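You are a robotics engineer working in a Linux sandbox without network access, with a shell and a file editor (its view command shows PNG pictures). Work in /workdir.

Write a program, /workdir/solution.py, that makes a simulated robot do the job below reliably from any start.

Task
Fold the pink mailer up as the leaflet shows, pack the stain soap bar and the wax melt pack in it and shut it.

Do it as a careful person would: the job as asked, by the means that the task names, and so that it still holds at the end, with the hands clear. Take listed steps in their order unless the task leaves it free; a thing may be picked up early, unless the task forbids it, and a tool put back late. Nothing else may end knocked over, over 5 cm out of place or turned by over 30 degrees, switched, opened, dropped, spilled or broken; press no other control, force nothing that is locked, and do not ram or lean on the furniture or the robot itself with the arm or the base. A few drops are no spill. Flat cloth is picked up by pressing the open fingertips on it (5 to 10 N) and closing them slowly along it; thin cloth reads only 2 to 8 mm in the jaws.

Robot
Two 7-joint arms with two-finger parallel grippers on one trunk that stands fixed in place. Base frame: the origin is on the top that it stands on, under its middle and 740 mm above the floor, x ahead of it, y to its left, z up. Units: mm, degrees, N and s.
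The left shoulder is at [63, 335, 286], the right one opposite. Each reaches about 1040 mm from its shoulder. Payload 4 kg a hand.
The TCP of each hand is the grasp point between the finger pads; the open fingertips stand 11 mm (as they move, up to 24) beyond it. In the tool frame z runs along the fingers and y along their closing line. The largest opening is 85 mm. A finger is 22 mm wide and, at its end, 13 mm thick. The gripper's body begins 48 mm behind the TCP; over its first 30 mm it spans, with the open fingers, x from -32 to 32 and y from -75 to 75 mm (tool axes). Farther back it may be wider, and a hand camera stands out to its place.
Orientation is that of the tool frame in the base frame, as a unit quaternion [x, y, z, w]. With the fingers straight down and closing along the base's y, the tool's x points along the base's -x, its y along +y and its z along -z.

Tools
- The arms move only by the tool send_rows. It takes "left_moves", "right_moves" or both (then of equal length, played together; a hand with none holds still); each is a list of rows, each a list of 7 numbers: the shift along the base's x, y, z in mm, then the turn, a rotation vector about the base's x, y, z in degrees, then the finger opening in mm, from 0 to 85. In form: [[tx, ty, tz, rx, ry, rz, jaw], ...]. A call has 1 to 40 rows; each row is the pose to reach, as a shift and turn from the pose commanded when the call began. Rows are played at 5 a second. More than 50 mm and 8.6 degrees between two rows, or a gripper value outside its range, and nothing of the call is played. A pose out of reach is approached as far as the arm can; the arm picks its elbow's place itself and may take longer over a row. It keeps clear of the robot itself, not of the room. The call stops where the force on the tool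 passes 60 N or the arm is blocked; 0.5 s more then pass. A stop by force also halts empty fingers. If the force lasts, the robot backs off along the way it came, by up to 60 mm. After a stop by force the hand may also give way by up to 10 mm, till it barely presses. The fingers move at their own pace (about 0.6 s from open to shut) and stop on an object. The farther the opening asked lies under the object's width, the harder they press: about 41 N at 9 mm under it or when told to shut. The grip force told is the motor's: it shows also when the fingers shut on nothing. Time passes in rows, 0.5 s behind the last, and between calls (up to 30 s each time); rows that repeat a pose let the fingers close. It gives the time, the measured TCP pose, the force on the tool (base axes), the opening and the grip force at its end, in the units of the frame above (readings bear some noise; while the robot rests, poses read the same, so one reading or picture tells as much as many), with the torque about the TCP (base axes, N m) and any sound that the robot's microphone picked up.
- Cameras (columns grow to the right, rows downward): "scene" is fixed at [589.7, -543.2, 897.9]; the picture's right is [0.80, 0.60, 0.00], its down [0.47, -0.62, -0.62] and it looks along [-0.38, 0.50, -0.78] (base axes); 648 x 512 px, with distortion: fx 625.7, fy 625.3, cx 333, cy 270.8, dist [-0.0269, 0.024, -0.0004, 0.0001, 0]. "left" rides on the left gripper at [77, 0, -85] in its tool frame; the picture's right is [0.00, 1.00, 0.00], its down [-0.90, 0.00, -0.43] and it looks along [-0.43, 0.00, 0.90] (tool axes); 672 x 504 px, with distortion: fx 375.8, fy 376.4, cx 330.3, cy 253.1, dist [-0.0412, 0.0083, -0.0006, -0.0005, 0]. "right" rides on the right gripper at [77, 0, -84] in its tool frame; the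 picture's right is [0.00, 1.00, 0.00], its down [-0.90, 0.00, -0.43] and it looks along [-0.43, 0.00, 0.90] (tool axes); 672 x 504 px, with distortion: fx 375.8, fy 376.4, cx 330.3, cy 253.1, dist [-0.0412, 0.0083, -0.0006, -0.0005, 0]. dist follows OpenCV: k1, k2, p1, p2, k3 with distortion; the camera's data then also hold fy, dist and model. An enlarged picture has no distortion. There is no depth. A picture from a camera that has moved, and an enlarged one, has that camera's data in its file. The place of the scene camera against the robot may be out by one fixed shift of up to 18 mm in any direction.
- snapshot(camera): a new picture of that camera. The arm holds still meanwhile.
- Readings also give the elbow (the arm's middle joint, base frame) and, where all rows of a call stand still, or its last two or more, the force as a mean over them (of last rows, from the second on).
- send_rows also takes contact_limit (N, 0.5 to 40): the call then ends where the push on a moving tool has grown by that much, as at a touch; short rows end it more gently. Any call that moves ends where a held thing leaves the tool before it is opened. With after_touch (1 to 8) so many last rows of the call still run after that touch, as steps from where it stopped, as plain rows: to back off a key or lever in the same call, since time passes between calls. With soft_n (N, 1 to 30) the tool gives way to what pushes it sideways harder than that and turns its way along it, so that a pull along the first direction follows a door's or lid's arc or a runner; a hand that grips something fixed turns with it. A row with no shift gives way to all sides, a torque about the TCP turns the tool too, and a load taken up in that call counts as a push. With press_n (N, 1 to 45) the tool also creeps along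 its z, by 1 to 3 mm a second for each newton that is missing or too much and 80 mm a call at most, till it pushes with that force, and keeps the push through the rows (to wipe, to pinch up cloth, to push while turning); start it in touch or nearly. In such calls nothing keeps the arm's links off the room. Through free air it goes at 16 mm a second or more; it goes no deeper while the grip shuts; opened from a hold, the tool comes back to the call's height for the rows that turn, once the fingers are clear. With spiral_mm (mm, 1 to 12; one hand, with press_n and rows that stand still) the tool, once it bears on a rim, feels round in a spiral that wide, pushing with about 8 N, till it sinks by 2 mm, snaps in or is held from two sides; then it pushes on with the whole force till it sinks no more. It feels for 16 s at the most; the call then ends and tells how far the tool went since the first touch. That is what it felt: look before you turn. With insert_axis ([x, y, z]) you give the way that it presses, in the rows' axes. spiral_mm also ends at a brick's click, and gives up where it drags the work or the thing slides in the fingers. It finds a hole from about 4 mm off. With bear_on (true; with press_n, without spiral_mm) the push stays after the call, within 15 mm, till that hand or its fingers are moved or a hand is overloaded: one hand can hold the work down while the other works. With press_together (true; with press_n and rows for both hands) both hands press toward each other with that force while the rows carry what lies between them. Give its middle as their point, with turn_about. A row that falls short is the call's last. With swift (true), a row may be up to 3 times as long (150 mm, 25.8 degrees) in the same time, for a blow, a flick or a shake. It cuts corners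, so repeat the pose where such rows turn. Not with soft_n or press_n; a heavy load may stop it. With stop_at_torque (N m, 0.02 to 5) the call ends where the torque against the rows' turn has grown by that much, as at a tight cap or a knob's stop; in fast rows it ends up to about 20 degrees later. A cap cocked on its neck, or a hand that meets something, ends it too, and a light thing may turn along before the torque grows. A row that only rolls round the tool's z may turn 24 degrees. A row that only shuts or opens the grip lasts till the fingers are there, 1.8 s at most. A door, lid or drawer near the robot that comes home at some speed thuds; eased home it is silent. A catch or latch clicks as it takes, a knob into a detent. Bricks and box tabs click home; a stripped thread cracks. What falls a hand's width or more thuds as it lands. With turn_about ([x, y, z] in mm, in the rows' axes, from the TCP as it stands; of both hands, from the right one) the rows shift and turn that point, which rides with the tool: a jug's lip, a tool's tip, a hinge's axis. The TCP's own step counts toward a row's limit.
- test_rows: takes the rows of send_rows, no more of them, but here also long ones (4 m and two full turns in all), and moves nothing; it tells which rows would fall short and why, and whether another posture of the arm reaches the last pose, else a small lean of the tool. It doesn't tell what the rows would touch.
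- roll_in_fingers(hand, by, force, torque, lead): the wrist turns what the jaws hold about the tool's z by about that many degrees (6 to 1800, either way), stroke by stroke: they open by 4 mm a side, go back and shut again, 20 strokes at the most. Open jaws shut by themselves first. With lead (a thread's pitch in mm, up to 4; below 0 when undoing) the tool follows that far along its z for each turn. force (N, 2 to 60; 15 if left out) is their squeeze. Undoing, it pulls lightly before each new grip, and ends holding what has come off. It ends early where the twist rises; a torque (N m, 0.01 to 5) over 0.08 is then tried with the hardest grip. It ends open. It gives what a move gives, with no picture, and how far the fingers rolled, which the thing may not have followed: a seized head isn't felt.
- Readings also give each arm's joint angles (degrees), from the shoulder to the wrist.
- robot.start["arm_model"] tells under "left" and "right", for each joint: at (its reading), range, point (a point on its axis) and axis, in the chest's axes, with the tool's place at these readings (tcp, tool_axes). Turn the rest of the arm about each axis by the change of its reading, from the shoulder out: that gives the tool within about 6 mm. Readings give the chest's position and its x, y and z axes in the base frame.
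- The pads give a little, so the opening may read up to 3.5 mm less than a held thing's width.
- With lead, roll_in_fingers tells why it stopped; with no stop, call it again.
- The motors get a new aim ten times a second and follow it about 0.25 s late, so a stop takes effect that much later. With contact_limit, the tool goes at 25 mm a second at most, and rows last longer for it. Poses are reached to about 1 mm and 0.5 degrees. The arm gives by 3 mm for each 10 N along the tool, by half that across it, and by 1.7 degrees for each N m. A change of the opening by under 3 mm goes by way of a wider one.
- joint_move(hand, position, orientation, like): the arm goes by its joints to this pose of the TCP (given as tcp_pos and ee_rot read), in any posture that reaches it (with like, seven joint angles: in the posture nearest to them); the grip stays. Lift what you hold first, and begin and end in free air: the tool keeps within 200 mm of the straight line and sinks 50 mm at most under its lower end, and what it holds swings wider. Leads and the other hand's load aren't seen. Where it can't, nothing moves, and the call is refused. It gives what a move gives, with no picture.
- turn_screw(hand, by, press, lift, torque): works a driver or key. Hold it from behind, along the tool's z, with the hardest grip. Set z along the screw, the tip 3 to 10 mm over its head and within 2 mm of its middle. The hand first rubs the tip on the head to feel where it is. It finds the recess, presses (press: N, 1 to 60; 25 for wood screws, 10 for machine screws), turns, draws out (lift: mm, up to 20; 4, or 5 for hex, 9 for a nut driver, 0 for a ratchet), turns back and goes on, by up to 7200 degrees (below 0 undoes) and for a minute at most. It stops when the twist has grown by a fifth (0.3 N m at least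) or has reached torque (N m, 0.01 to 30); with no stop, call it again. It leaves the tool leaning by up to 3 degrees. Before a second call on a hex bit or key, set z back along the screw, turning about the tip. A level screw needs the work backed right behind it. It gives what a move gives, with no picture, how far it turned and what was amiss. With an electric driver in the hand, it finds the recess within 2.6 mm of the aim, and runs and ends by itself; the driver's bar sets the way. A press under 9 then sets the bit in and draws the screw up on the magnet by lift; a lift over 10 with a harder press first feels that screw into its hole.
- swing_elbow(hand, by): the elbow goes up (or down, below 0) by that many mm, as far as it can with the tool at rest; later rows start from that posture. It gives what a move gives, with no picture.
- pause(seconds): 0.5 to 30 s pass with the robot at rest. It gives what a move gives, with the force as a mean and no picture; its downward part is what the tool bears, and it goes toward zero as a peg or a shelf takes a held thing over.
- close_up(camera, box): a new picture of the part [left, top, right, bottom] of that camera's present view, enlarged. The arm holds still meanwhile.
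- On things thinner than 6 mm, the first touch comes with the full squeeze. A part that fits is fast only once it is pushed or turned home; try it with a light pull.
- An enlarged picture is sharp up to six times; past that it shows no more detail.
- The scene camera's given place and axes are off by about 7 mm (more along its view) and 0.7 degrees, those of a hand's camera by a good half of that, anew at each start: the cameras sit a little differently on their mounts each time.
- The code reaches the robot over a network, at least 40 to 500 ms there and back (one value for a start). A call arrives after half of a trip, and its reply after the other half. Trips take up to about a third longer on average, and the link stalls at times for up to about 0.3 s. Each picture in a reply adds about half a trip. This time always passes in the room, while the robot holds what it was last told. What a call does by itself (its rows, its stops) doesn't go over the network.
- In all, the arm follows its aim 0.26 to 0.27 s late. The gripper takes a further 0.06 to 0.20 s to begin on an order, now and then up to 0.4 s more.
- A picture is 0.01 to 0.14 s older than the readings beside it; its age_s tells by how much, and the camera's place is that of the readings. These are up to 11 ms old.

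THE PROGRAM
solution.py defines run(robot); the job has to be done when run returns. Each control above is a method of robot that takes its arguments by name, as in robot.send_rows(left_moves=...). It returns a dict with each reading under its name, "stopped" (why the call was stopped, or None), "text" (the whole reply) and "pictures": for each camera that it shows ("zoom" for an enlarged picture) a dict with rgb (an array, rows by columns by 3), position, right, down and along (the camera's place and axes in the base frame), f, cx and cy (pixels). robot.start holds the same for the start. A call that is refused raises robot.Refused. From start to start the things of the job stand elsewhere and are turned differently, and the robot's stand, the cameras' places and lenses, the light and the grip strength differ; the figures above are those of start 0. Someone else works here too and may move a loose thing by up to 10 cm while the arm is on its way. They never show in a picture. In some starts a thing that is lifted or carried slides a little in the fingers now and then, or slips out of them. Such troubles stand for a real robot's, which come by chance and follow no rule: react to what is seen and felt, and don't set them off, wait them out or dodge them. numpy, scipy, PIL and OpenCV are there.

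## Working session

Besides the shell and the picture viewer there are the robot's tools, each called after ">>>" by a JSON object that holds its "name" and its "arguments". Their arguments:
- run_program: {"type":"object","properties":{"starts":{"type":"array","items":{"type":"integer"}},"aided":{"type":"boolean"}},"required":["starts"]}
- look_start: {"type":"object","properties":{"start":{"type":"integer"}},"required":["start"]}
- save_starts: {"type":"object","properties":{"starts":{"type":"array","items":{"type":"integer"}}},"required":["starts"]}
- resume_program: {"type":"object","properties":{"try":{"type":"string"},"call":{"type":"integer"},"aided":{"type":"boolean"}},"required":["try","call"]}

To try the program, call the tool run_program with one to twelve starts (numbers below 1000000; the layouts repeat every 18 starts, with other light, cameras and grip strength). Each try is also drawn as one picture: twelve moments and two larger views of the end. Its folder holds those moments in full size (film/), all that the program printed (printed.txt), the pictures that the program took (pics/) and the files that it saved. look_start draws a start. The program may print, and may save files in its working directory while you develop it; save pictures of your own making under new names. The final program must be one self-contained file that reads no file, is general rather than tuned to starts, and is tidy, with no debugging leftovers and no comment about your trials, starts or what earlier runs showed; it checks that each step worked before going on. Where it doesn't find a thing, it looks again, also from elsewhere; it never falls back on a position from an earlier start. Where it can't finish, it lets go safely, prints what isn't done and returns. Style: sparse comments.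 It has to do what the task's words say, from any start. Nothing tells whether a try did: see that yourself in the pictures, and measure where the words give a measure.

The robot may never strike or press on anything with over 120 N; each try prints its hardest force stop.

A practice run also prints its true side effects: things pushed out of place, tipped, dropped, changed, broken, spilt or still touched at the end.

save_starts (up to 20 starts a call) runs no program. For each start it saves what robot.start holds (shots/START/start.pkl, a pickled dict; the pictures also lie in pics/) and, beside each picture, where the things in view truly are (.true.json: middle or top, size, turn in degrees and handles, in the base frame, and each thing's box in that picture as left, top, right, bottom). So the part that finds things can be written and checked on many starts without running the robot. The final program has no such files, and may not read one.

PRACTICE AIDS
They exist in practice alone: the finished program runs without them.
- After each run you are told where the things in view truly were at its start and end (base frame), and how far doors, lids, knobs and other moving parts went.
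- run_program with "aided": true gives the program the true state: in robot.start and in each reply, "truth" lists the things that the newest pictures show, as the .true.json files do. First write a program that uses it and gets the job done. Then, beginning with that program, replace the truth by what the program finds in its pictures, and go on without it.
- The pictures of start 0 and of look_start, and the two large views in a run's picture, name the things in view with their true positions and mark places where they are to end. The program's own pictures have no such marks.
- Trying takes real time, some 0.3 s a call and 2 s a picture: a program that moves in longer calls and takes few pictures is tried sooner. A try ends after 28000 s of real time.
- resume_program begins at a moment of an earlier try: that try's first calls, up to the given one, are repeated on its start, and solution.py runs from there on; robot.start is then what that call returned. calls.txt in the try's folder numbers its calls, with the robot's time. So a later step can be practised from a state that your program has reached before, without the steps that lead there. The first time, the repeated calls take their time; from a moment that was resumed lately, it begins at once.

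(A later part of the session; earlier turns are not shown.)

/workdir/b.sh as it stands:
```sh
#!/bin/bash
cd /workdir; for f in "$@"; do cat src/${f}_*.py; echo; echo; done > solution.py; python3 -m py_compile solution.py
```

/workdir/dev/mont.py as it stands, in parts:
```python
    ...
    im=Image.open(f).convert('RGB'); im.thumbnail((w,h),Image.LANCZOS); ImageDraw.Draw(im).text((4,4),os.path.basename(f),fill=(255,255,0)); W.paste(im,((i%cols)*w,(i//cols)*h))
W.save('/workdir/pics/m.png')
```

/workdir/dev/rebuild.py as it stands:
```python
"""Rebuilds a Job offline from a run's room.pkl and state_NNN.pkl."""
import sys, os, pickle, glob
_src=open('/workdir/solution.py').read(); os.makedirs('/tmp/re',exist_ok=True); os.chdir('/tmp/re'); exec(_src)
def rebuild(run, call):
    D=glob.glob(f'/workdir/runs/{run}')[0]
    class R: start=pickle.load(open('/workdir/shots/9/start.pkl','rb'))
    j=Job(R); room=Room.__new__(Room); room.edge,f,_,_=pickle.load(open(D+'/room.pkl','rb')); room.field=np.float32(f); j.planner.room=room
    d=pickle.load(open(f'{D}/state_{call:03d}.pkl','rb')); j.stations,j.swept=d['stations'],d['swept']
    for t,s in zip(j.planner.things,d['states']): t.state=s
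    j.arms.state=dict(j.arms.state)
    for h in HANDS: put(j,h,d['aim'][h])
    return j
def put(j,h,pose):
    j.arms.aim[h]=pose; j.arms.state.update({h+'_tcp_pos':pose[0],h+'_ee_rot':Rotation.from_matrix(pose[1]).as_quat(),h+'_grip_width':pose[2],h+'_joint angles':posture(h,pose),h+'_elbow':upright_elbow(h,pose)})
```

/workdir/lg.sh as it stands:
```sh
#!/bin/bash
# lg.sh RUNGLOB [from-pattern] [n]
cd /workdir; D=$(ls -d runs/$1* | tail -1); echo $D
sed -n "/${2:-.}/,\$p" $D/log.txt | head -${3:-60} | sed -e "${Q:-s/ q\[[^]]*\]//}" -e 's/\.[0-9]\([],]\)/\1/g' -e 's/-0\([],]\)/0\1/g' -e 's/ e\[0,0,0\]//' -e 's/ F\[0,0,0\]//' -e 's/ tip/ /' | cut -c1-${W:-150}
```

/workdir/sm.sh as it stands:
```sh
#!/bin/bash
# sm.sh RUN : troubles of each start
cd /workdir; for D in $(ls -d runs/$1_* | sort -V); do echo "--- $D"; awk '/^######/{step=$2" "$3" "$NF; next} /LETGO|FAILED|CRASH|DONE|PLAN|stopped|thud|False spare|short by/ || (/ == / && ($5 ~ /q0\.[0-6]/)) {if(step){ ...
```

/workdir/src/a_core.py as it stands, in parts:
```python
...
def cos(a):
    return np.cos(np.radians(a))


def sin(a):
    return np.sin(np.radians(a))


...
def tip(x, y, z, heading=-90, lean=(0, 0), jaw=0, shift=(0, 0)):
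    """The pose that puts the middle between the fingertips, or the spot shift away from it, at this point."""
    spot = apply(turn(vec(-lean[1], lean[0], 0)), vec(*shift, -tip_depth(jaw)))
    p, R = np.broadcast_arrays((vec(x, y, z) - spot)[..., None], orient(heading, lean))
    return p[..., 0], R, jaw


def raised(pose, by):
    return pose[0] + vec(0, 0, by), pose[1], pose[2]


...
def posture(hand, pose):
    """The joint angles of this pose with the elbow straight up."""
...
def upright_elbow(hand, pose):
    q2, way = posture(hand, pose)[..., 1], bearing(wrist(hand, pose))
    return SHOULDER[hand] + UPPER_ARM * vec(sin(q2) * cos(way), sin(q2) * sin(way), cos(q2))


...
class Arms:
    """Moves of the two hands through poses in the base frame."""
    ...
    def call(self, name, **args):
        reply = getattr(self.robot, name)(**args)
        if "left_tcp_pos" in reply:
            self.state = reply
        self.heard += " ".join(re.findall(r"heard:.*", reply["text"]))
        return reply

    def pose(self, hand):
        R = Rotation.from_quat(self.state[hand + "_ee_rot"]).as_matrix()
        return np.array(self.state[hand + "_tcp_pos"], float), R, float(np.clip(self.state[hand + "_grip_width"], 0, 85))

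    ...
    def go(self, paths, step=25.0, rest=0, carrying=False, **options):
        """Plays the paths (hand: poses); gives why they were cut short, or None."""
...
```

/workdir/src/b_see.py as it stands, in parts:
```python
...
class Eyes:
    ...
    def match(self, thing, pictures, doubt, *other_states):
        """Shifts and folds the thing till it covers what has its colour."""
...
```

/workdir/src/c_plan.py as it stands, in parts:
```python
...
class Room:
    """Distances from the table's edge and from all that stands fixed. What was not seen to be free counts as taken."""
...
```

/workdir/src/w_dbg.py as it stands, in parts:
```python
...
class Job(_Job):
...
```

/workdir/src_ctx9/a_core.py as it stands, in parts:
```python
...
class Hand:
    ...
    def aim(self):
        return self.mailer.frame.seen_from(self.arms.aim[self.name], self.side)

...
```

>>> {"name": "run_program", "arguments": {"starts": [8,15,3,4], "aided": true}}

```text
start 8: the program ran to its end; ended at 584 s after 316 calls; force stops 0; side effects: none; picture: runs/082_start8/film.png
truly, at the start (base frame, mm): pink mailer middle [192.0, 155.0, 2.0], turned 69.0 degrees; stain soap bar middle [170.0, 616.0, 10.0], turned 94.0 degrees; pink mailer inside top [189.0, 156.0, 3.0], turned 69.0 degrees; wax melt pack middle [290.0, -133.0, 10.0], turned 52.0 degrees; pink mailer front wall middle [277.0, 123.0, 2.0], turned to 0.0 degrees (shut 90.0, open 0.0); pink mailer left front ear middle [232.0, 10.0, 2.0], turned to -0.0 degrees (shut 90.0, open 0.0); pink mailer right front ear middle [319.0, 236.0, 2.0], turned to -0.0 degrees (shut 90.0, open 0.0); pink mailer left outer wall middle [146.0, 34.0, 2.0], turned to -0.0 degrees (shut 90.0, open 0.0);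 pink mailer left wall top middle [133.0, 1.0, 2.0], turned to 0.0 degrees (shut 90.0, open 0.0); pink mailer left inner wall middle [121.0, -31.0, 2.0], turned to 0.0 degrees (shut 90.0, open 0.0); pink mailer right outer wall middle [239.0, 276.0, 2.0], turned to -0.0 degrees (shut 90.0, open 0.0); pink mailer right wall top middle [252.0, 309.0, 2.0], turned to 0.0 degrees (shut 90.0, open 0.0); pink mailer back wall middle [108.0, 188.0, 2.0], turned to -0.0 degrees (shut 90.0, open 0.0); pink mailer left back ear middle [66.0, 74.0, 2.0], turned to 0.0 degrees (shut 90.0, open 0.0); pink mailer right inner wall middle [264.0, 341.0, 2.0], turned to 0.0 degrees (shut 90.0, open 0.0); pink mailer right back ear middle [153.0, 300.0, 2.0], turned to 0.0 degrees (shut 90.0, open 0.0)
truly, at the end (base frame, mm): pink mailer middle [301.0, -14.0, 2.0], turned 90.0 degrees; pink mailer inside top [297.0, -14.0, 3.0], turned 90.0 degrees; wax melt pack middle [200.0, -401.0, 10.0], turned -27.0 degrees; pink mailer right lid wing middle [233.0, 97.0, 122.0], turned to 0.2 degrees (shut 90.0, open 0.0); pink mailer right wall top middle [301.0, 81.0, 64.0], turned to 93.2 degrees (shut 90.0, open 0.0); pink mailer left wall top middle [300.0, -109.0, 65.0], turned to 80.4 degrees (shut 90.0, open 0.0); pink mailer left lid wing middle [233.0, -124.0, 122.0], turned to 0.2 degrees (shut 90.0, open 0.0); pink mailer right front ear middle [336.0, 81.0, 34.0], turned to 89.5 degrees (shut 90.0, open 0.0); pink mailer right outer wall middle [301.0, 85.0, 33.0], turned to 89.5 degrees (shut 90.0, open 0.0); pink mailer left front ear middle [336.0, -109.0, 34.0], turned to 89.5 degrees (shut 90.0, open 0.0); pink mailer left outer wall middle [300.0, -112.0, 33.0], turned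 to 89.6 degrees (shut 90.0, open 0.0); pink mailer right inner wall middle [301.0, 77.0, 33.0], turned to 86.2 degrees (shut 90.0, open 0.0); pink mailer left inner wall middle [300.0, -105.0, 35.0], turned to 98.8 degrees (shut 90.0, open 0.0); pink mailer right back ear middle [266.0, 81.0, 34.0], turned to 89.5 degrees (shut 90.0, open 0.0); pink mailer left back ear middle [265.0, -109.0, 34.0], turned to 89.5 degrees (shut 90.0, open 0.0); pink mailer lid middle [233.0, -14.0, 122.0], turned to 0.2 degrees (shut 90.0, open 0.0)
truly, parts that move: pink mailer front wall turns from 90 (shut) to 0 (open) degrees: 0 at the start, -0.4 to 143.5 on the way, 85.1 at the end; pink mailer left front ear turns from 90 (shut) to 0 (open) degrees: -0 at the start, -16.8 to 172 on the way, 89.5 at the end; pink mailer right front ear turns from 90 (shut) to 0 (open) degrees: -0 at the start, -10 to 133.6 on the way, 89.5 at the end; pink mailer left outer wall turns from 90 (shut) to 0 (open) degrees: -0 at the start, -3.4 to 90.4 on the way, 89.6 at the end; pink mailer left wall top turns from 90 (shut) to 0 (open) degrees: 0 at the start, -3.6 to 91.2 on the way, 80.4 at the end; pink mailer left inner wall turns from 90 (shut) to 0 (open) degrees: 0 at the start, 0 to 110.1 on the way, 98.8 at the end; pink mailer right outer wall turns from 90 (shut) to 0 (open) degrees: -0 at the start, -0.1 to 90.4 on the way, 89.5 at the end; pink mailer right wall top turns from 90 (shut) to 0 (open) degrees: 0 at the start, -3.6 to 94.2 on the way, 93.2 at the end

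start 15: the program ran to its end; ended at 641 s after 333 calls; force stops 0; side effects: none; picture: runs/082_start15/film.png
truly, at the start (base frame, mm): pink mailer middle [216.0, -235.0, 2.0], turned 76.0 degrees; stain soap bar middle [263.0, 157.0, 10.0], turned 77.0 degrees; pink mailer inside top [212.0, -234.0, 3.0], turned 76.0 degrees; wax melt pack middle [119.0, -629.0, 10.0], turned -144.0 degrees; pink mailer right front ear middle [332.0, -139.0, 2.0], turned to -0.0 degrees (shut 90.0, open 0.0); pink mailer right inner wall middle [264.0, -42.0, 2.0], turned to 0.0 degrees (shut 90.0, open 0.0); pink mailer right wall top middle [256.0, -75.0, 2.0], turned to 0.0 degrees (shut 90.0, open 0.0); pen pot middle [-280.0, -800.0, 49.0], turned 98.0 degrees; pink mailer front wall middle [304.0, -257.0, 2.0], turned to 0.0 degrees (shut 90.0, open 0.0); pink mailer right outer wall middle [248.0, -109.0, 2.0], turned to -0.0 degrees (shut 90.0, open 0.0)
truly, at the end (base frame, mm): pink mailer middle [298.0, -26.0, 2.0], turned 90.0 degrees; stain soap bar middle [83.0, 180.0, 10.0], turned 98.0 degrees; pink mailer inside top [294.0, -25.0, 3.0], turned 90.0 degrees; wax melt pack middle [119.0, -629.0, 10.0], turned -144.0 degrees; pink mailer right wall top middle [298.0, 70.0, 65.0], turned to 89.1 degrees (shut 90.0, open 0.0); pink mailer right lid wing middle [229.0, 85.0, 122.0], turned to 0.3 degrees (shut 90.0, open 0.0); pink mailer left wall top middle [298.0, -121.0, 65.0], turned to 80.3 degrees (shut 90.0, open 0.0); pink mailer left lid wing middle [228.0, -136.0, 122.0], turned to -0.6 degrees (shut 90.0, open 0.0); pink mailer right front ear middle [334.0, 70.0, 34.0], turned to 89.5 degrees (shut 90.0, open 0.0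); pink mailer right outer wall middle [298.0, 73.0, 33.0], turned to 89.5 degrees (shut 90.0, open 0.0); pink mailer left front ear middle [334.0, -121.0, 34.0], turned to 89.5 degrees (shut 90.0, open 0.0); pink mailer left outer wall middle [298.0, -124.0, 33.0], turned to 89.6 degrees (shut 90.0, open 0.0); pink mailer right inner wall middle [298.0, 66.0, 34.0], turned to 90.3 degrees (shut 90.0, open 0.0); pink mailer left inner wall middle [298.0, -117.0, 35.0], turned to 99.0 degrees (shut 90.0, open 0.0); pink mailer right back ear middle [263.0, 70.0, 34.0], turned to 89.5 degrees (shut 90.0, open 0.0); pink mailer left back ear middle [263.0, -121.0, 34.0], turned to 89.5 degrees (shut 90.0, open 0.0)
truly, parts that move: pink mailer right front ear turns from 90 (shut) to 0 (open) degrees: -0 at the start, -21.7 to 133.9 on the way, 89.5 at the end; pink mailer right inner wall turns from 90 (shut) to 0 (open) degrees: 0 at the start, -7.5 to 108.3 on the way, 90.3 at the end; pink mailer right wall top turns from 90 (shut) to 0 (open) degrees: 0 at the start, -3.5 to 98.7 on the way, 89.1 at the end; pink mailer front wall turns from 90 (shut) to 0 (open) degrees: 0 at the start, -0.1 to 145.7 on the way, 84.3 at the end; pink mailer right outer wall turns from 90 (shut) to 0 (open) degrees: -0 at the start, -4.5 to 90.4 on the way, 89.5 at the end; pink mailer left inner wall turns from 90 (shut) to 0 (open) degrees: 0 at the start, -2 to 109.9 on the way, 99 at the end; pink mailer back wall turns from 90 (shut) to 0 (open) degrees: -0 at the start, -1.8 to 143 on the way, 85 at the end; pink mailer right back ear turns from 90 (shut) to 0 (open) degrees: 0 at the start, -11.7 to 132.8 on the way, 89.5 at the end

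start 3: the program ran to its end; ended at 226 s after 124 calls; force stops 0; side effects: none; picture: runs/082_start3/film.png
truly, at the start (base frame, mm): pink mailer middle [207.0, 242.0, 2.0], turned 71.0 degrees; stain soap bar middle [213.0, 535.0, 10.0], turned 166.0 degrees; pink mailer inside top [203.0, 243.0, 3.0], turned 71.0 degrees; wax melt pack middle [90.0, -93.0, 10.0], turned -126.0 degrees; pink mailer left front ear middle [253.0, 98.0, 2.0], turned to -0.0 degrees (shut 90.0, open 0.0); pink mailer front wall middle [293.0, 213.0, 2.0], turned to 0.0 degrees (shut 90.0, open 0.0); pink mailer left wall top middle [155.0, 85.0, 2.0], turned to 0.0 degrees (shut 90.0, open 0.0); pink mailer left outer wall middle [166.0, 118.0, 2.0], turned to -0.0 degrees (shut 90.0, open 0.0); pink mailer left inner wall middle [144.0, 53.0, 2.0], turned to 0.0 degrees (shut 90.0, open 0.0); pink mailer right front ear middle [330.0, 328.0, 2.0], turned to -0.0 degrees (shut 90.0, open 0.0); pink mailer left back ear middle [84.0, 155.0, 2.0], turned to 0.0 degrees (shut 90.0, open 0.0); pink mailer right inner wall middle [271.0, 430.0, 2.0], turned to 0.0 degrees (shut 90.0, open 0.0); pink mailer back wall middle [121.0, 270.0, 2.0], turned to -0.0 degrees (shut 90.0, open 0.0); pink mailer right back ear middle [161.0, 385.0, 2.0], turned to 0.0 degrees (shut 90.0, open 0.0); pink mailer right lid wing middle [72.0, 403.0, 2.0], turned to 0.0 degrees (shut 90.0, open 0.0); pink mailer right wall top middle [260.0, 398.0, 2.0], turned to 0.0 degrees (shut 90.0, open 0.0)
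truly, at the end (base frame, mm): pink mailer middle [207.0, 242.0, 2.0], turned 71.0 degrees; stain soap bar middle [213.0, 535.0, 10.0], turned 166.0 degrees; pink mailer inside top [203.0, 243.0, 3.0], turned 71.0 degrees; wax melt pack middle [-65.0, 504.0, 10.0], turned 70.0 degrees; pink mailer right outer wall middle [249.0, 365.0, 2.0], turned to -0.0 degrees (shut 90.0, open 0.0); pink mailer right wall top middle [260.0, 398.0, 2.0], turned to 0.0 degrees (shut 90.0, open 0.0); pink mailer right front ear middle [330.0, 328.0, 2.0], turned to -0.0 degrees (shut 90.0, open 0.0); pink mailer right inner wall middle [271.0, 430.0, 2.0], turned to 0.0 degrees (shut 90.0, open 0.0); pink mailer right back ear middle [161.0, 385.0, 2.0], turned to 0.0 degrees (shut 90.0, open 0.0); pink mailer front wall middle [293.0, 213.0, 2.0], turned to 0.0 degrees (shut 90.0, open 0.0); pink mailer back wall middle [121.0, 270.0, 2.0], turned to -0.0 degrees (shut 90.0, open 0.0); pink mailer right lid wing middle [72.0, 403.0, 2.0], turned to 0.0 degrees (shut 90.0, open 0.0); pink mailer lid middle [37.0, 299.0, 2.0], turned to -0.0 degrees (shut 90.0, open 0.0); pink mailer left outer wall middle [166.0, 118.0, 2.0], turned to -0.0 degrees (shut 90.0, open 0.0); pink mailer left front ear middle [253.0, 98.0, 2.0], turned to -0.0 degrees (shut 90.0, open 0.0); pink mailer left back ear middle [84.0, 155.0, 2.0], turned to 0.0 degrees (shut 90.0, open 0.0)
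truly, parts that move: pink mailer left front ear turns from 90 (shut) to 0 (open) degrees: -0 at the start, -0 to -0 on the way, -0 at the end; pink mailer front wall turns from 90 (shut) to 0 (open) degrees: 0 at the start, 0 to 0 on the way, 0 at the end; pink mailer left wall top turns from 90 (shut) to 0 (open) degrees: 0 at the start, 0 to 0 on the way, 0 at the end; pink mailer left outer wall turns from 90 (shut) to 0 (open) degrees: -0 at the start, -0 to -0 on the way, -0 at the end; pink mailer left inner wall turns from 90 (shut) to 0 (open) degrees: 0 at the start, 0 to 0 on the way, 0 at the end; pink mailer right front ear turns from 90 (shut) to 0 (open) degrees: -0 at the start, -0 to -0 on the way, -0 at the end; pink mailer left back ear turns from 90 (shut) to 0 (open) degrees: 0 at the start, 0 to 0 on the way, 0 at the end; pink mailer right inner wall turns from 90 (shut) to 0 (open) degrees: 0 at the start, 0 to 0 on the way, 0 at the end
Not done from raising the front and the back wall on: the left hand did not get to its place (out of reach).

start 4: the program ran to its end; ended at 554 s after 316 calls; force stops 0; side effects: none; picture: runs/082_start4/film.png
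truly, at the start (base frame, mm): pink mailer middle [209.0, 98.0, 2.0], turned 72.0 degrees; stain soap bar middle [224.0, 435.0, 10.0], turned 175.0 degrees; pink mailer inside top [205.0, 99.0, 3.0], turned 72.0 degrees; wax melt pack middle [269.0, -300.0, 10.0], turned -173.0 degrees; pink mailer left front ear middle [258.0, -44.0, 2.0], turned to -0.0 degrees (shut 90.0, open 0.0); pink mailer front wall middle [295.0, 71.0, 2.0], turned to 0.0 degrees (shut 90.0, open 0.0); pink mailer left outer wall middle [170.0, -26.0, 2.0], turned to -0.0 degrees (shut 90.0, open 0.0); pink mailer left wall top middle [159.0, -59.0, 2.0], turned to 0.0 degrees (shut 90.0, open 0.0); pink mailer right front ear middle [331.0, 187.0, 2.0], turned to -0.0 degrees (shut 90.0, open 0.0); pink mailer left inner wall middle [149.0, -92.0, 2.0], turned to 0.0 degrees (shut 90.0, open 0.0); pink mailer right inner wall middle [269.0, 288.0, 2.0], turned to 0.0 degrees (shut 90.0, open 0.0); pink mailer right outer wall middle [248.0, 222.0, 2.0], turned to -0.0 degrees (shut 90.0, open 0.0); pink mailer right wall top middle [259.0, 255.0, 2.0], turned to 0.0 degrees (shut 90.0, open 0.0); pink mailer left back ear middle [88.0, 9.0, 2.0], turned to 0.0 degrees (shut 90.0, open 0.0); pink mailer back wall middle [123.0, 125.0, 2.0], turned to -0.0 degrees (shut 90.0, open 0.0)
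truly, at the end (base frame, mm): pink mailer middle [303.0, -17.0, 2.0], turned 91.0 degrees; stain soap bar middle [224.0, 435.0, 10.0], turned 175.0 degrees; pink mailer inside top [299.0, -17.0, 3.0], turned 91.0 degrees; wax melt pack middle [203.0, -402.0, 10.0], turned 154.0 degrees; pink mailer left wall top middle [304.0, -113.0, 65.0], turned to 84.2 degrees (shut 90.0, open 0.0); pink mailer right wall top middle [301.0, 78.0, 65.0], turned to 85.8 degrees (shut 90.0, open 0.0); pink mailer right lid wing middle [232.0, 92.0, 122.0], turned to -1.2 degrees (shut 90.0, open 0.0); pink mailer left lid wing middle [235.0, -129.0, 122.0], turned to -1.2 degrees (shut 90.0, open 0.0); pink mailer left front ear middle [340.0, -112.0, 34.0], turned to 89.5 degrees (shut 90.0, open 0.0); pink mailer left outer wall middle [304.0, -116.0, 33.0], turned to 89.5 degrees (shut 90.0, open 0.0); pink mailer right front ear middle [337.0, 78.0, 34.0], turned to 89.5 degrees (shut 90.0, open 0.0); pink mailer right outer wall middle [301.0, 81.0, 33.0], turned to 89.5 degrees (shut 90.0, open 0.0); pink mailer left inner wall middle [304.0, -109.0, 34.0], turned to 95.1 degrees (shut 90.0, open 0.0); pink mailer right inner wall middle [301.0, 74.0, 34.0], turned to 93.5 degrees (shut 90.0, open 0.0); pink mailer left back ear middle [269.0, -113.0, 34.0], turned to 89.5 degrees (shut 90.0, open 0.0); pink mailer right back ear middle [266.0, 77.0, 34.0], turned to 89.5 degrees (shut 90.0, open 0.0)
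truly, parts that move: pink mailer left front ear turns from 90 (shut) to 0 (open) degrees: -0 at the start, -12.3 to 172 on the way, 89.5 at the end; pink mailer front wall turns from 90 (shut) to 0 (open) degrees: 0 at the start, -1 to 144.7 on the way, 84 at the end; pink mailer left outer wall turns from 90 (shut) to 0 (open) degrees: -0 at the start, -0 to 90.5 on the way, 89.5 at the end; pink mailer left wall top turns from 90 (shut) to 0 (open) degrees: 0 at the start, -3.1 to 98.8 on the way, 84.2 at the end; pink mailer right front ear turns from 90 (shut) to 0 (open) degrees: -0 at the start, -17.8 to 137.7 on the way, 89.5 at the end; pink mailer left inner wall turns from 90 (shut) to 0 (open) degrees: 0 at the start, -5.7 to 110.4 on the way, 95.1 at the end; pink mailer right inner wall turns from 90 (shut) to 0 (open) degrees: 0 at the start, -9.7 to 109.8 on the way, 93.5 at the end; pink mailer right outer wall turns from 90 (shut) to 0 (open) degrees: -0 at the start, -0.5 to 90.4 on the way, 89.5 at the end
```

```bash
cd /workdir && cat > side.py <<'EOF'
import re,sys,glob
for r in sorted(glob.glob(f'runs/{sys.argv[1]}_*')):
    L=open(r+'/log.txt').read().split('\n'); a={}; out=[]
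    for i,l in enumerate(L):
        if l.startswith('#') and not l.startswith('######'):
            for k,v in re.findall(r' (\w+)=(-?\d+)',l): a[k]=int(v)
        m=re.match(r'#\d+ t\d+ (\w) tip\[(-?\d+),(-?\d+),(\d+)\].* F\[([-\d.]+),[-\d.]+,([-\d.]+)\] w([\d.]+) ',l)
        if not m: continue
        s='r' if m[1]=='l' else 'l'; u,z,w=abs(int(m[2])),int(m[4]),float(m[7])
        if 110<=u<=122 and 55<=z<=66 and 2<w<6: out.append(f'| {m[1]} grip z{z} w{w}'); n=2; last=i
        elif out and i-last<=2 and u>150: out.append(f'u{u} t{a.get(s+"t")} i{a.get(s+"i")} F{float(m[5]):.0f} w{w}')
        elif 'click' in L[i-1] and 'SOUND' in L[i-1]: out.append(f'CLICK t{a.get(s+"t")} F{float(m[6]):.0f}')
    print(r[5:],'; '.join(out))
EOF
python3 side.py 082; ./sm.sh 082
```

```text
082_start15 | l grip z60 w3.0; u162 t77 i8 F4 w3.9; u161 t99 i18 F6 w3.1; CLICK t80 F33; | r grip z59 w3.2; u162 t76 i10 F-2 w3.5; u161 t97 i20 F-5 w3.4; CLICK t81 F33
082_start3 
082_start4 | l grip z61 w3.3; u162 t70 i18 F7 w4.0; u161 t95 i22 F6 w2.9; CLICK t81 F34; | r grip z58 w3.0; u161 t82 i6 F-4 w3.0; u161 t99 i19 F-7 w3.0; CLICK t81 F32
082_start8 | l grip z60 w3.1; u162 t65 i21 F7 w4.2; u162 t94 i21 F7 w3.6; CLICK t79 F26; | r grip z60 w3.4; u163 t62 i26 F-4 w4.2; u162 t91 i26 F-5 w3.4; CLICK t80 F26
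--- runs/082_start3
PLAN cpu 38 8 {fold: (300, 0, 90, 0), tilt: (356, -37, 90, 0), shut: (284, 12, 91, 21)}
clear wax 55
    left hand out of reach, approached as far as the arm can: row 33 (row 33: joint 1, 4 at its end (1 is at the shoulder); short by 10.0 mm and 3.0 degrees)
    left hand out of reach, approached as far as the arm can: row 2 (row 2: joint 1, 4 at its end (1 is at the shoulder); short by 10.0 mm and 7.0 degrees)
LETGO 65 the left hand did not get to its place (out of reach) clear, park, travel, require
    left hand out of reach, approached as far as the arm can: row 1 (row 1: joint 1, 4 at its end (1 is at the shoulder); short by 4.0 mm and 0.0 degrees)
raise_front  92
    left hand out of reach, approached as far as the arm can: row 20 (row 20: joint 1, 3, 4 at its end (1 is at the shoulder); short by 6.0 mm and 1.0 degrees)
    left hand out of reach, approached as far as the arm can: row 2 (row 2: joint 1, 3, 4 at its end (1 is at the shoulder); short by 16.0 mm and 7.0 degrees)
LETGO 95 the left hand did not get to its place (out of reach) raise_front, travel, travel, require
raise_front  102
    left hand out of reach, approached as far as the arm can: row 2 (row 2: joint 1, 3 at its end (1 is at the shoulder); short by 6.0 mm and 5.0 degrees)
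    left hand out of reach, approached as far as the arm can: row 2 (row 2: joint 1, 3 at its end (1 is at the shoulder); short by 6.0 mm and 5.0 degrees)
LETGO 104 the left hand did not get to its place (out of reach) raise_front, travel, travel, require
--- runs/082_start4
PLAN cpu 33 8 {fold: (300, 0, 90, 0), tilt: (356, -37, 90, 0), shut: (284, 12, 91, 21)}
--- runs/082_start8
PLAN cpu 37 8 {fold: (300, 0, 90, 0), tilt: (356, -37, 90, 0), shut: (284, 12, 91, 21)}
--- runs/082_start15
PLAN cpu 37 7 {fold: (300, 0, 90, 0), tilt: (356, -37, 90, 0), shut: (284, 12, 91, 21)}
```

```bash
cd /workdir && Q="s/XX//" W=120 ./lg.sh 082_start3 . 200 | grep -E '^#[0-9]+ t[0-9]+ l|elbow l|####|LETGO' | sed -e 's/ e\[[^]]*\]//' -e 's/ F\[[^]]*\]//' | head -42; python3 - <<'EOF'
import pickle
d=pickle.load(open('/workdir/shots/3/start.pkl','rb'))
for j in d['arm_model']['left']['joints'] if 'joints' in d['arm_model']['left'] else d['arm_model']['left']: print(j if isinstance(j,str) else (j['range']))
EOF
./lg.sh 082_start8 'SOUND 30' 12
```

```text
#2 t7 l [338,151,326] w84.9 q[-61,-1,7,102,0,79,-112] 
#8 t19 l [242,-262,320] w0.2 q[-20,24,-22,70,8,87,-116] 
#10 t20 l [209,-224,319] w0.2 q[-21,18,-22,80,6,83,-116] 
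#17 t32 l [419,238,327] w0.2 q[-78,11,5,86,-1,83,5] 
#19 t33 l [427,187,324] w0.2 q[-72,11,3,86,0,83,-3] 
#41 t78 l [-67,-189,276] w0.2 q[-8,17,-55,96,14,75,-87] 
#43 t80 l [-38,-147,278] w0.2 q[-19,8,-56,103,7,73,-76] 
#45 t84 l [-116,-180,294] w0.2 q[-8,24,-73,92,24,82,-24] 
#47 t85 l [-69,-203,294] w0.2 q[-14,26,-73,91,24,82,-17] 
   elbow l t88 [0, 16, -45, 91, 11, 78, -3]
#50 t90 l [-163,-147,281] w0.2 q[3,20,-64,95,18,77,54] 
#52 t92 l [-175,-196,279] w0.2 q[10,26,-60,87,23,80,53] 
   elbow l t95 [37, 17, -16, 88, 4, 76, 70]
#55 t101 l [430,187,325] w0.2 q[-36,14,49,87,-11,84,8] 
###### clear stain soap bar 55
###### clear wax melt pack 55
#56 t126 l [-358,5,69] w78.4 q[78,56,-37,80,39,86,3] 
#58 t127 l [-354,2,54] w78.4 q[78,58,-36,81,39,84,2] 
#59 t129 l [-354,3,14] w78.4 q[78,61,-35,81,41,80,0] 
#60 t130 l [-351,2,8] w49.9 q[78,61,-35,81,41,80,0] 
#61 t131 l [-352,1,44] w49.9 q[78,58,-36,81,39,84,2] 
   elbow l t135 [88, 53, -16, 81, 26, 77, 12]
#63 t142 l [119,368,83] w49.9 q[175,45,-88,143,62,61,-45] 
   elbow l t144 [175, 41, -84, 143, 61, 57, -41]
#65 t145 l [118,367,83] w49.9 q[175,41,-84,143,61,57,-41] 
LETGO 65 the left hand did not get to its place (out of reach) ['clear', 'park', 'travel', 'require']
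#66 t145 l [119,369,82] w49.9 q[175,41,-84,143,61,57,-42] 
#67 t147 l [119,369,87] w70.5 q[175,41,-84,143,61,57,-42] 
#68 t148 l [123,365,128] w70.5 q[168,38,-95,139,51,62,-34] 
   elbow l t154 [174, 12, -67, 139, 29, 41, 0]
#75 t163 l [-332,-29,239] w0.0 q[74,18,-8,94,3,69,-98] 
###### clear wax melt pack 78
#79 t174 l [122,376,70] w78.9 q[99,-44,-134,124,-4,48,41] 
#81 t175 l [127,377,56] w78.9 q[98,-46,-136,123,-6,47,41] 
#82 t177 l [128,377,17] w79.1 q[96,-52,-139,123,-9,41,41] 
#83 t179 l [124,377,11] w51.7 q[96,-52,-139,123,-9,41,41] 
#84 t180 l [123,375,45] w51.7 q[98,-46,-136,123,-6,46,40] 
   elbow l t183 [81, -40, -161, 124, 16, 46, 15]
#86 t185 l [160,342,43] w51.7 q[102,-40,-155,128,14,41,21] 
#87 t186 l [159,342,37] w51.7 q[101,-41,-155,128,14,40,21] 
#88 t188 l [159,342,11] w51.7 q[101,-46,-156,128,13,36,20] 
#89 t189 l [162,341,16] w74.8 q[101,-46,-156,128,13,36,20] 
at
range
point
axis
slides
tcp
tool_axes
runs/082_start8
   SOUND 303 heard: click, click
#303 t568 r [-95,-2,12] e[0,0,10] F[-1,2,25] w9.0 li=100 lt=80
#304 t569 r [-96,-1,9] w26.4 
#305 t571 r [-96,-2,86] F[0,-1,-1] w26.4 
   route r True spare -3 -3 7 rows 6 top 109 cpu 0.0
#306 t572 r [-97,-2,81] w0.0 
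#307 t574 r [-96,-2,70] e[0,0,10] F[-1,2,24] w0.0 
#308 t575 r [-96,-2,70] e[0,0,10] F[-1,3,30] w0.0 
#309 t576 r [-96,-2,70] e[1,-2,0] F[0,1,31] w0.0 
#310 t578 l [94,1,134] e[1,1,-10] F[0,0,-1] w0.0 
#311 t580 r [-96,-1,131] e[-1,2,-13] w0.0 
#312 t582 l [189,-22,120] F[0,1,0] w0.0 
```

```bash
cd /workdir && cat src/a_core.py > solution.py && cat >> solution.py <<'EOF'


def run(robot):
    A = Arms(robot); log = open("log.txt", "w"); h = "left"
    def show(tag, r=None):
        s = A.state; print(tag, round(s["clock"], 1), np.round(s["left_tcp_pos"]), np.round(s["left_joint angles"]), np.round(s["left_elbow"]), np.round(upright_elbow(h, A.pose(h))), [l for l in s.get("text", "").split("\n") if not l.startswith(("left_", "right_", "clock", "chest", "stops"))], file=log); log.flush()
    def polar(b, r, z, roll=0, lean=(0, 0)): return tip(62 + r * cos(b), 332 + r * sin(b), z, b + roll, lean)
    def jm(pose, like=None):
        try: A.call("joint_move", hand=h, position=list(map(float, pose[0])), orientation=list(map(float, Rotation.from_matrix(pose[1]).as_quat())), like=list(map(float, posture(h, pose) if like is None else like)))
        except robot.Refused as e: print("refused", e, file=log)
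        A.aim[h] = A.pose(h)
    def drift():
        A.go({h: [polar(b, 330, 280) for b in (40, 20, 0, -20, -40, -60)] + [polar(-60, 520, 150)]}, step=46)
    show("start"); jm(polar(40, 330, 280)); show("jm"); drift(); show("drift")
    for k in range(3):
        try: A.call("swing_elbow", hand=h, by=300)
        except robot.Refused as e: print("refused", e, file=log)
        A.aim[h] = A.pose(h); show("swing")
    jm(polar(40, 330, 280)); show("jm"); drift(); show("drift")
    jm(A.pose(h)); show("jm same")
    jm(raised(A.pose(h), 20)); show("jm up")
    jm(polar(-55, 500, 170)); show("jm short")
    jm(polar(-60, 300, 100, 100, (10, 10))); show("jm lean")
    A.go({h: [raised(A.aim[h], -40)]}); show("rows")
    A.go({h: [polar(-60, 500, 100, 100), polar(-20, 500, 100, 100), polar(-20, 300, 100, 100), polar(-60, 300, 100, 100)] * 2}, step=46); show("loop")
    jm(A.pose(h)); show("jm same")
EOF
```

```text
(no output)
```

>>> {"name": "run_program", "arguments": {"starts": [3], "aided": true}}

```text
start 3: the program ran to its end; ended at 23 s after 14 calls; force stops 0; side effects: none; picture: runs/083_start3/film.png
truly, at the start (base frame, mm): pink mailer middle [207.0, 242.0, 2.0], turned 71.0 degrees; stain soap bar middle [213.0, 535.0, 10.0], turned 166.0 degrees; pink mailer inside top [203.0, 243.0, 3.0], turned 71.0 degrees; wax melt pack middle [90.0, -93.0, 10.0], turned -126.0 degrees; pink mailer left front ear middle [253.0, 98.0, 2.0], turned to -0.0 degrees (shut 90.0, open 0.0); pink mailer front wall middle [293.0, 213.0, 2.0], turned to 0.0 degrees (shut 90.0, open 0.0); pink mailer left wall top middle [155.0, 85.0, 2.0], turned to 0.0 degrees (shut 90.0, open 0.0); pink mailer left outer wall middle [166.0, 118.0, 2.0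], turned to -0.0 degrees (shut 90.0, open 0.0); pink mailer left inner wall middle [144.0, 53.0, 2.0], turned to 0.0 degrees (shut 90.0, open 0.0); pink mailer right front ear middle [330.0, 328.0, 2.0], turned to -0.0 degrees (shut 90.0, open 0.0); pink mailer left back ear middle [84.0, 155.0, 2.0], turned to 0.0 degrees (shut 90.0, open 0.0); pink mailer right inner wall middle [271.0, 430.0, 2.0], turned to 0.0 degrees (shut 90.0, open 0.0); pink mailer back wall middle [121.0, 270.0, 2.0], turned to -0.0 degrees (shut 90.0, open 0.0); pink mailer right back ear middle [161.0, 385.0, 2.0], turned to 0.0 degrees (shut 90.0, open 0.0); pink mailer right lid wing middle [72.0, 403.0, 2.0], turned to 0.0 degrees (shut 90.0, open 0.0); pink mailer right wall top middle [260.0, 398.0, 2.0], turned to 0.0 degrees (shut 90.0, open 0.0)
truly, at the end (base frame, mm): pink mailer middle [207.0, 242.0, 2.0], turned 71.0 degrees; stain soap bar middle [213.0, 535.0, 10.0], turned 166.0 degrees; pink mailer inside top [203.0, 243.0, 3.0], turned 71.0 degrees; wax melt pack middle [90.0, -93.0, 10.0], turned -126.0 degrees; pink mailer left front ear middle [253.0, 98.0, 2.0], turned to -0.0 degrees (shut 90.0, open 0.0); pink mailer front wall middle [293.0, 213.0, 2.0], turned to 0.0 degrees (shut 90.0, open 0.0); pink mailer left outer wall middle [166.0, 118.0, 2.0], turned to -0.0 degrees (shut 90.0, open 0.0); pink mailer left wall top middle [155.0, 85.0, 2.0], turned to 0.0 degrees (shut 90.0, open 0.0); pink mailer left inner wall middle [144.0, 53.0, 2.0], turned to 0.0 degrees (shut 90.0, open 0.0); pink mailer right front ear middle [330.0, 328.0, 2.0], turned to -0.0 degrees (shut 90.0, open 0.0); pink mailer left back ear middle [84.0, 155.0, 2.0], turned to 0.0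 degrees (shut 90.0, open 0.0); pink mailer back wall middle [121.0, 270.0, 2.0], turned to -0.0 degrees (shut 90.0, open 0.0); pink mailer right outer wall middle [249.0, 365.0, 2.0], turned to -0.0 degrees (shut 90.0, open 0.0); pink mailer right wall top middle [260.0, 398.0, 2.0], turned to 0.0 degrees (shut 90.0, open 0.0); pink mailer right back ear middle [161.0, 385.0, 2.0], turned to 0.0 degrees (shut 90.0, open 0.0); pink mailer right inner wall middle [271.0, 430.0, 2.0], turned to 0.0 degrees (shut 90.0, open 0.0)
truly, parts that move: pink mailer left front ear turns from 90 (shut) to 0 (open) degrees: -0 at the start, -0 to -0 on the way, -0 at the end; pink mailer front wall turns from 90 (shut) to 0 (open) degrees: 0 at the start, 0 to 0 on the way, 0 at the end; pink mailer left wall top turns from 90 (shut) to 0 (open) degrees: 0 at the start, 0 to 0 on the way, 0 at the end; pink mailer left outer wall turns from 90 (shut) to 0 (open) degrees: -0 at the start, -0 to -0 on the way, -0 at the end; pink mailer left inner wall turns from 90 (shut) to 0 (open) degrees: 0 at the start, 0 to 0 on the way, 0 at the end; pink mailer right front ear turns from 90 (shut) to 0 (open) degrees: -0 at the start, -0 to -0 on the way, -0 at the end; pink mailer left back ear turns from 90 (shut) to 0 (open) degrees: 0 at the start, 0 to 0 on the way, 0 at the end; pink mailer right inner wall turns from 90 (shut) to 0 (open) degrees: 0 at the start, 0 to 0 on the way, 0 at the end
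```

```bash
cd /workdir && cat runs/083_start3/log.txt | tr -s ' ' | cut -c1-260; python3 - <<'EOF'
import pickle
d=pickle.load(open('/workdir/shots/3/start.pkl','rb'))
print(d['arm_model']['left']['range'])
EOF
```

```text
start 0.0 [173. 661. 337.] [ -64. 5. 8. 95. -1. 79. -108.] [ 75. 370. 706.] [ 74. 368. 705.] []
jm 6.2 [315. 544. 304.] [-42. 5. -2. 102. 0. 73. -0.] [ 80. 358. 705.] [ 85. 352. 706.] []
drift 9.6 [323. 134. 304.] [ 2. 6. -37. 103. 4. 73. -3.] [ 98. 336. 706.] [ 83. 316. 706.] ['left hand out of reach, approached as far as the arm can: row 13 (row 13: the arm would meet the other arm; short by 17.0 mm and 3.0 degrees)', "left joints allow a tu
swing 10.4 [323. 135. 304.] [ 2. 6. -37. 103. 3. 73. -3.] [ 98. 336. 706.] [ 82. 317. 706.] ['left hand out of reach, approached as far as the arm can: row 1']
swing 11.3 [323. 135. 304.] [ 2. 6. -37. 103. 3. 73. -3.] [ 98. 336. 706.] [ 82. 317. 706.] ['left hand out of reach, approached as far as the arm can: row 1']
swing 12.2 [323. 135. 304.] [ 2. 6. -37. 103. 3. 73. -3.] [ 98. 336. 706.] [ 82. 317. 706.] ['left hand out of reach, approached as far as the arm can: row 1']
jm 15.0 [315. 544. 304.] [-38. 4. 2. 103. -0. 73. 0.] [ 81. 351. 704.] [ 84. 350. 706.] []
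drift 18.3 [324. 136. 304.] [ 6. 6. -33. 102. 3. 73. -3.] [ 98. 330. 702.] [ 84. 315. 706.] ['left hand out of reach, approached as far as the arm can: row 13 (row 13: the arm would meet the other arm; short by 20.0 mm and 3.0 degrees)', "left joints allow a t
refused it found no way there; nothing moved
jm same 18.3 [324. 136. 304.] [ 6. 6. -33. 102. 3. 73. -3.] [ 98. 330. 702.] [ 84. 315. 706.] ['left hand out of reach, approached as far as the arm can: row 13 (row 13: the arm would meet the other arm; short by 20.0 mm and 3.0 degrees)', "left joints allow a
refused it found no way there; nothing moved
jm up 18.3 [324. 136. 304.] [ 6. 6. -33. 102. 3. 73. -3.] [ 98. 330. 702.] [ 84. 315. 706.] ['left hand out of reach, approached as far as the arm can: row 13 (row 13: the arm would meet the other arm; short by 20.0 mm and 3.0 degrees)', "left joints allow a t
refused it found no way there; nothing moved
jm short 18.3 [324. 136. 304.] [ 6. 6. -33. 102. 3. 73. -3.] [ 98. 330. 702.] [ 84. 315. 706.] ['left hand out of reach, approached as far as the arm can: row 13 (row 13: the arm would meet the other arm; short by 20.0 mm and 3.0 degrees)', "left joints allow 
refused it found no way there; nothing moved
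jm lean 18.3 [324. 136. 304.] [ 6. 6. -33. 102. 3. 73. -3.] [ 98. 330. 702.] [ 84. 315. 706.] ['left hand out of reach, approached as far as the arm can: row 13 (row 13: the arm would meet the other arm; short by 20.0 mm and 3.0 degrees)', "left joints allow a
rows 19.5 [324. 137. 265.] [ 6. 7. -33. 108. 4. 65. -4.] [111. 334. 703.] [ 92. 310. 705.] ["left joints allow a turn about the tool's z of: [250.0, -170.0]"]
loop 20.6 [325. 123. 256.] [ 4. 9. -36. 109. 4. 62. -11.] [121. 333. 702.] [ 98. 305. 704.] ['left hand out of reach, approached as far as the arm can: row 1 (row 1: the arm would meet the other arm; short by 9.0 mm and 3.0 degrees)', "left joints allow a turn
jm same 22.9 [325. 124. 256.] [ 32. 6. -4. 110. -2. 62. -4.] [ 96. 310. 705.] [ 96. 307. 705.] []
[[-175.0, 175.0], [-126.0, 126.0], [-175.0, 175.0], [2.0, 145.0], [-175.0, 175.0], [-117.0, 117.0], [-175.0, 175.0]]
```

```bash
cd /workdir; cat dev/fake.py; ls runs/*/room.pkl
```

```text
"""Dry run: a robot that follows its rows exactly, with the looks stubbed. usage: fake.py LAYOUT [room.pkl]"""
import sys, os, pickle, json, glob, copy
n = int(sys.argv[1]); os.makedirs(f'/tmp/fake/{n}', exist_ok=True); os.chdir(f'/tmp/fake/{n}')
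__name__ = '__main__'
exec(open('/workdir/solution.py').read())
class Fake:
    class Refused(Exception): pass
    def __init__(s, n):
        s.start = pickle.load(open(f'/workdir/shots/{n}/start.pkl', 'rb')); s.T = {}
        for f in glob.glob(f'/workdir/shots/{n}/pics/*.true.json'):
            d = json.load(open(f)); s.T.update({t['name']: t for t in (d if isinstance(d, list) else d.get('things', d))})
        s.s = dict(s.start); s.n = 0
    def reply(s):
        s.s['stopped'] = None; s.s['text'] = 'heard: click'; return copy.copy(s.s)
    def send_rows(s, **kw):
        s.n += 1; P = {}
        for h in HANDS:
            rows = kw.get(h + '_moves'); p, R, j = J.arms.aim[h]
            if not rows: P[h] = [(p, R, j)] * 40; continue
            assert len(rows) <= 40
            a = np.array([[0] * 7] + rows); assert (np.linalg.norm(np.diff(a[:, :3], axis=0), axis=1) <= 50).all(); assert 0 <= a[:, 6].min() and a[:, 6].max() <= 85
            P[h] = [(p + r[:3], turn(r[3:6]) @ R, r[6]) for r in a[1:]]
            p, R, j = P[h][-1]
            s.s[h + '_tcp_pos'], s.s[h + '_ee_rot'], s.s[h + '_grip_width'] = p, Rotation.from_matrix(R).as_quat(), max(j, 3)
            s.s[h + '_joint angles'] = posture(h, P[h][-1]); s.s[h + '_elbow'] = upright_elbow(h, P[h][-1])
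            Q = stacked(P[h]); d = norm(wrist(h, Q)); q7 = posture(h, Q)[:, 6]; c, r = arm_balls(h, Q); cl = J.planner.room.clearance((c[:, :-3], r[:-3])).min()
            if d.min() < 241 or d.max() > 716 or np.abs(q7).max() > 172 or cl < 0: print(f'  {s.n} {h[0]} d {d.min():.0f}..{d.max():.0f} q7 {np.abs(q7).max():.0f} room {cl:.0f}', who())
        m = min(gap(arm_balls('left', a), arm_balls('right', b)) for a, b in zip(P['left'], P['right']))
        if m < -3: print(' ', s.n, 'gap', round(m), who())
        s.s['clock'] += 0.5 + 0.2 * max(len(kw.get(h + '_moves') or []) for h in HANDS)
        return s.reply()
    def swing_elbow(s, **k): return s.reply()
    def pause(s, seconds): return s.reply()
def who(): return [f.name for f in traceback.extract_stack() if f.name not in ('go', 'call', 'send_rows', 'who', 'move', 'logged', 'fold', 'steps', 'run', '<module>', 'handle')][-3:]
class Ten(np.ndarray):
    def __matmul__(s, o): return 10.0
Hand.force = property(lambda s: np.array([0, 0, 10.]).view(Ten)); Hand.carries = lambda s: True
def survey(s):
    global J; J = s
    if len(sys.argv) > 2:
        room = Room.__new__(Room); room.edge, f, states, aim = pickle.load(open(sys.argv[2], 'rb')); room.field = np.float32(f)
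        for t, st in zip(s.planner.things, states): t.state = st
        for h in HANDS: s.arms.aim[h] = aim[h]; R.s.update({h + '_tcp_pos': aim[h][0], h + '_ee_rot': Rotation.from_matrix(aim[h][1]).as_quat(), h + '_joint angles': posture(h, aim[h]), h + '_elbow': upright_elbow(h, aim[h])}); s.arms.state = R.reply()
    else:
        for t in s.planner.things: t.state[:3] = *R.T[t.name]['centre'][:2], R.T[t.name]['yaw']
        k = {1: 1, 17: 1, 7: 7, 6: 6, 11: 14, 14: 14}.get(n)
        if k: room = pickle.load(open(f'/tmp/room{k}.pkl', 'rb'))[0]
        else:
            tb = grid(range(-100, 336 if n in (8, 12) else 376, 6), range(-700, 700, 6), [0]); fl = grid(range(200, 1500, 12), range(-1500, 1500, 12), [-740])
            room = Room([(tb, UP), (fl, np.array([400, 0, 740.]))], joined(*map(s.arms.body, HANDS)), joined(*[t.balls() for t in s.planner.things]))
        s.planner.room = room
def look(s, folds=()): s.mailer.state = s.mailer.per_panel(dict(folds), s.mailer.state)
Job.survey, Job.look, Job.picture, Job.find = survey, look, lambda s, c: None, lambda *a, **k: True
_say = Dbg.say
def say(s, *a):
    _say(s, *a)
    if a[0] in ('PLAN cpu', 'LETGO', 'FAILED', 'CRASH'): print(*a)
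Dbg.say = say
_park = Job.park
def park(s, g): a = g.state[:3].round(); _park(s, g); print('  park', g.colour, a, g.state[:3].round())
Job.park = park
_pc = Job.plan_carry
_slide = Planner.slide
def slide(s, *a): p, c = _slide(s, *a); SL.append(round(c)); return p, c
def pc(s, *a):
    global SL; SL = []; r = _pc(s, *a)
    if min(SL) > 250: print('  carry', a[1], r[0].name, r[1], SL)
    return r
Planner.slide, Job.plan_carry = slide, pc
R = Fake(n); print('==== layout', n); run(R)
runs/076_start9/room.pkl
runs/077_start14/room.pkl
runs/077_start15/room.pkl
runs/077_start2/room.pkl
runs/077_start8/room.pkl
runs/081_start1/room.pkl
runs/081_start15/room.pkl
runs/081_start7/room.pkl
runs/081_start8/room.pkl
runs/082_start15/room.pkl
runs/082_start3/room.pkl
runs/082_start4/room.pkl
runs/082_start8/room.pkl
```

```bash
cd /workdir && ./b.sh a b c d e w; ls /tmp/room*.pkl; cat > dev/rooms.py <<'EOF'
exec(open('/workdir/dev/rebuild.py').read())
def load(n):
    if n in (1,7,14):
        f={1:'081_start1',7:'081_start7',14:'077_start14'}[n]; room=Room.__new__(Room); room.edge,F,st,_=pickle.load(open(f'/workdir/runs/{f}/room.pkl','rb')); room.field=np.float32(F); return room
    return pickle.load(open(f'/tmp/room{n}.pkl','rb'))[0]
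def job(n):
    class R: start=pickle.load(open(f'/workdir/shots/{n}/start.pkl','rb'))
    j=Job(R); j.planner.room=load(n); return j
EOF
cat > /tmp/t.py <<'EOF'
exec(open('/workdir/dev/rooms.py').read())
ims=[]
for n in (1,7,6,14):
    r=load(n); free=r.field>0
    h=np.where(free.all(-1),0,70-np.argmax(~free[...,::-1],-1))*12.
    im=cv2.applyColorMap(np.uint8(np.clip(h/600*255,0,255)),cv2.COLORMAP_JET); im[h==0]=255; im[(h==0)&(r.edge>0)]=(170,210,230)
    im=cv2.resize(im[15:100,15:150][::-1,::-1],None,fx=4.5,fy=4.5,interpolation=cv2.INTER_NEAREST)
    def px(x,y): return int((150-(y+1000)/12-.5)*4.5),int((100-(x+400)/12-.5)*4.5)
    for x in range(0,701,100): cv2.line(im,px(x,-800),px(x,800),(120,120,120)); cv2.putText(im,str(x),px(x,780),0,.4,(0,0,0))
    for y in range(-600,601,200): cv2.line(im,px(-200,y),px(800,y),(120,120,120)); cv2.putText(im,str(y),px(-190,y),0,.4,(0,0,0))
    cv2.putText(im,str(n),(560,30),0,1,(0,0,0),2); ims.append(im)
cv2.imwrite('/workdir/pics/m.png',np.vstack([np.hstack(ims[:2]),np.hstack(ims[2:])]))
EOF
python3 /tmp/t.py
```

```text
/tmp/room1.pkl
/tmp/room14.pkl
/tmp/room3.pkl
/tmp/room6.pkl
/tmp/room7.pkl
```

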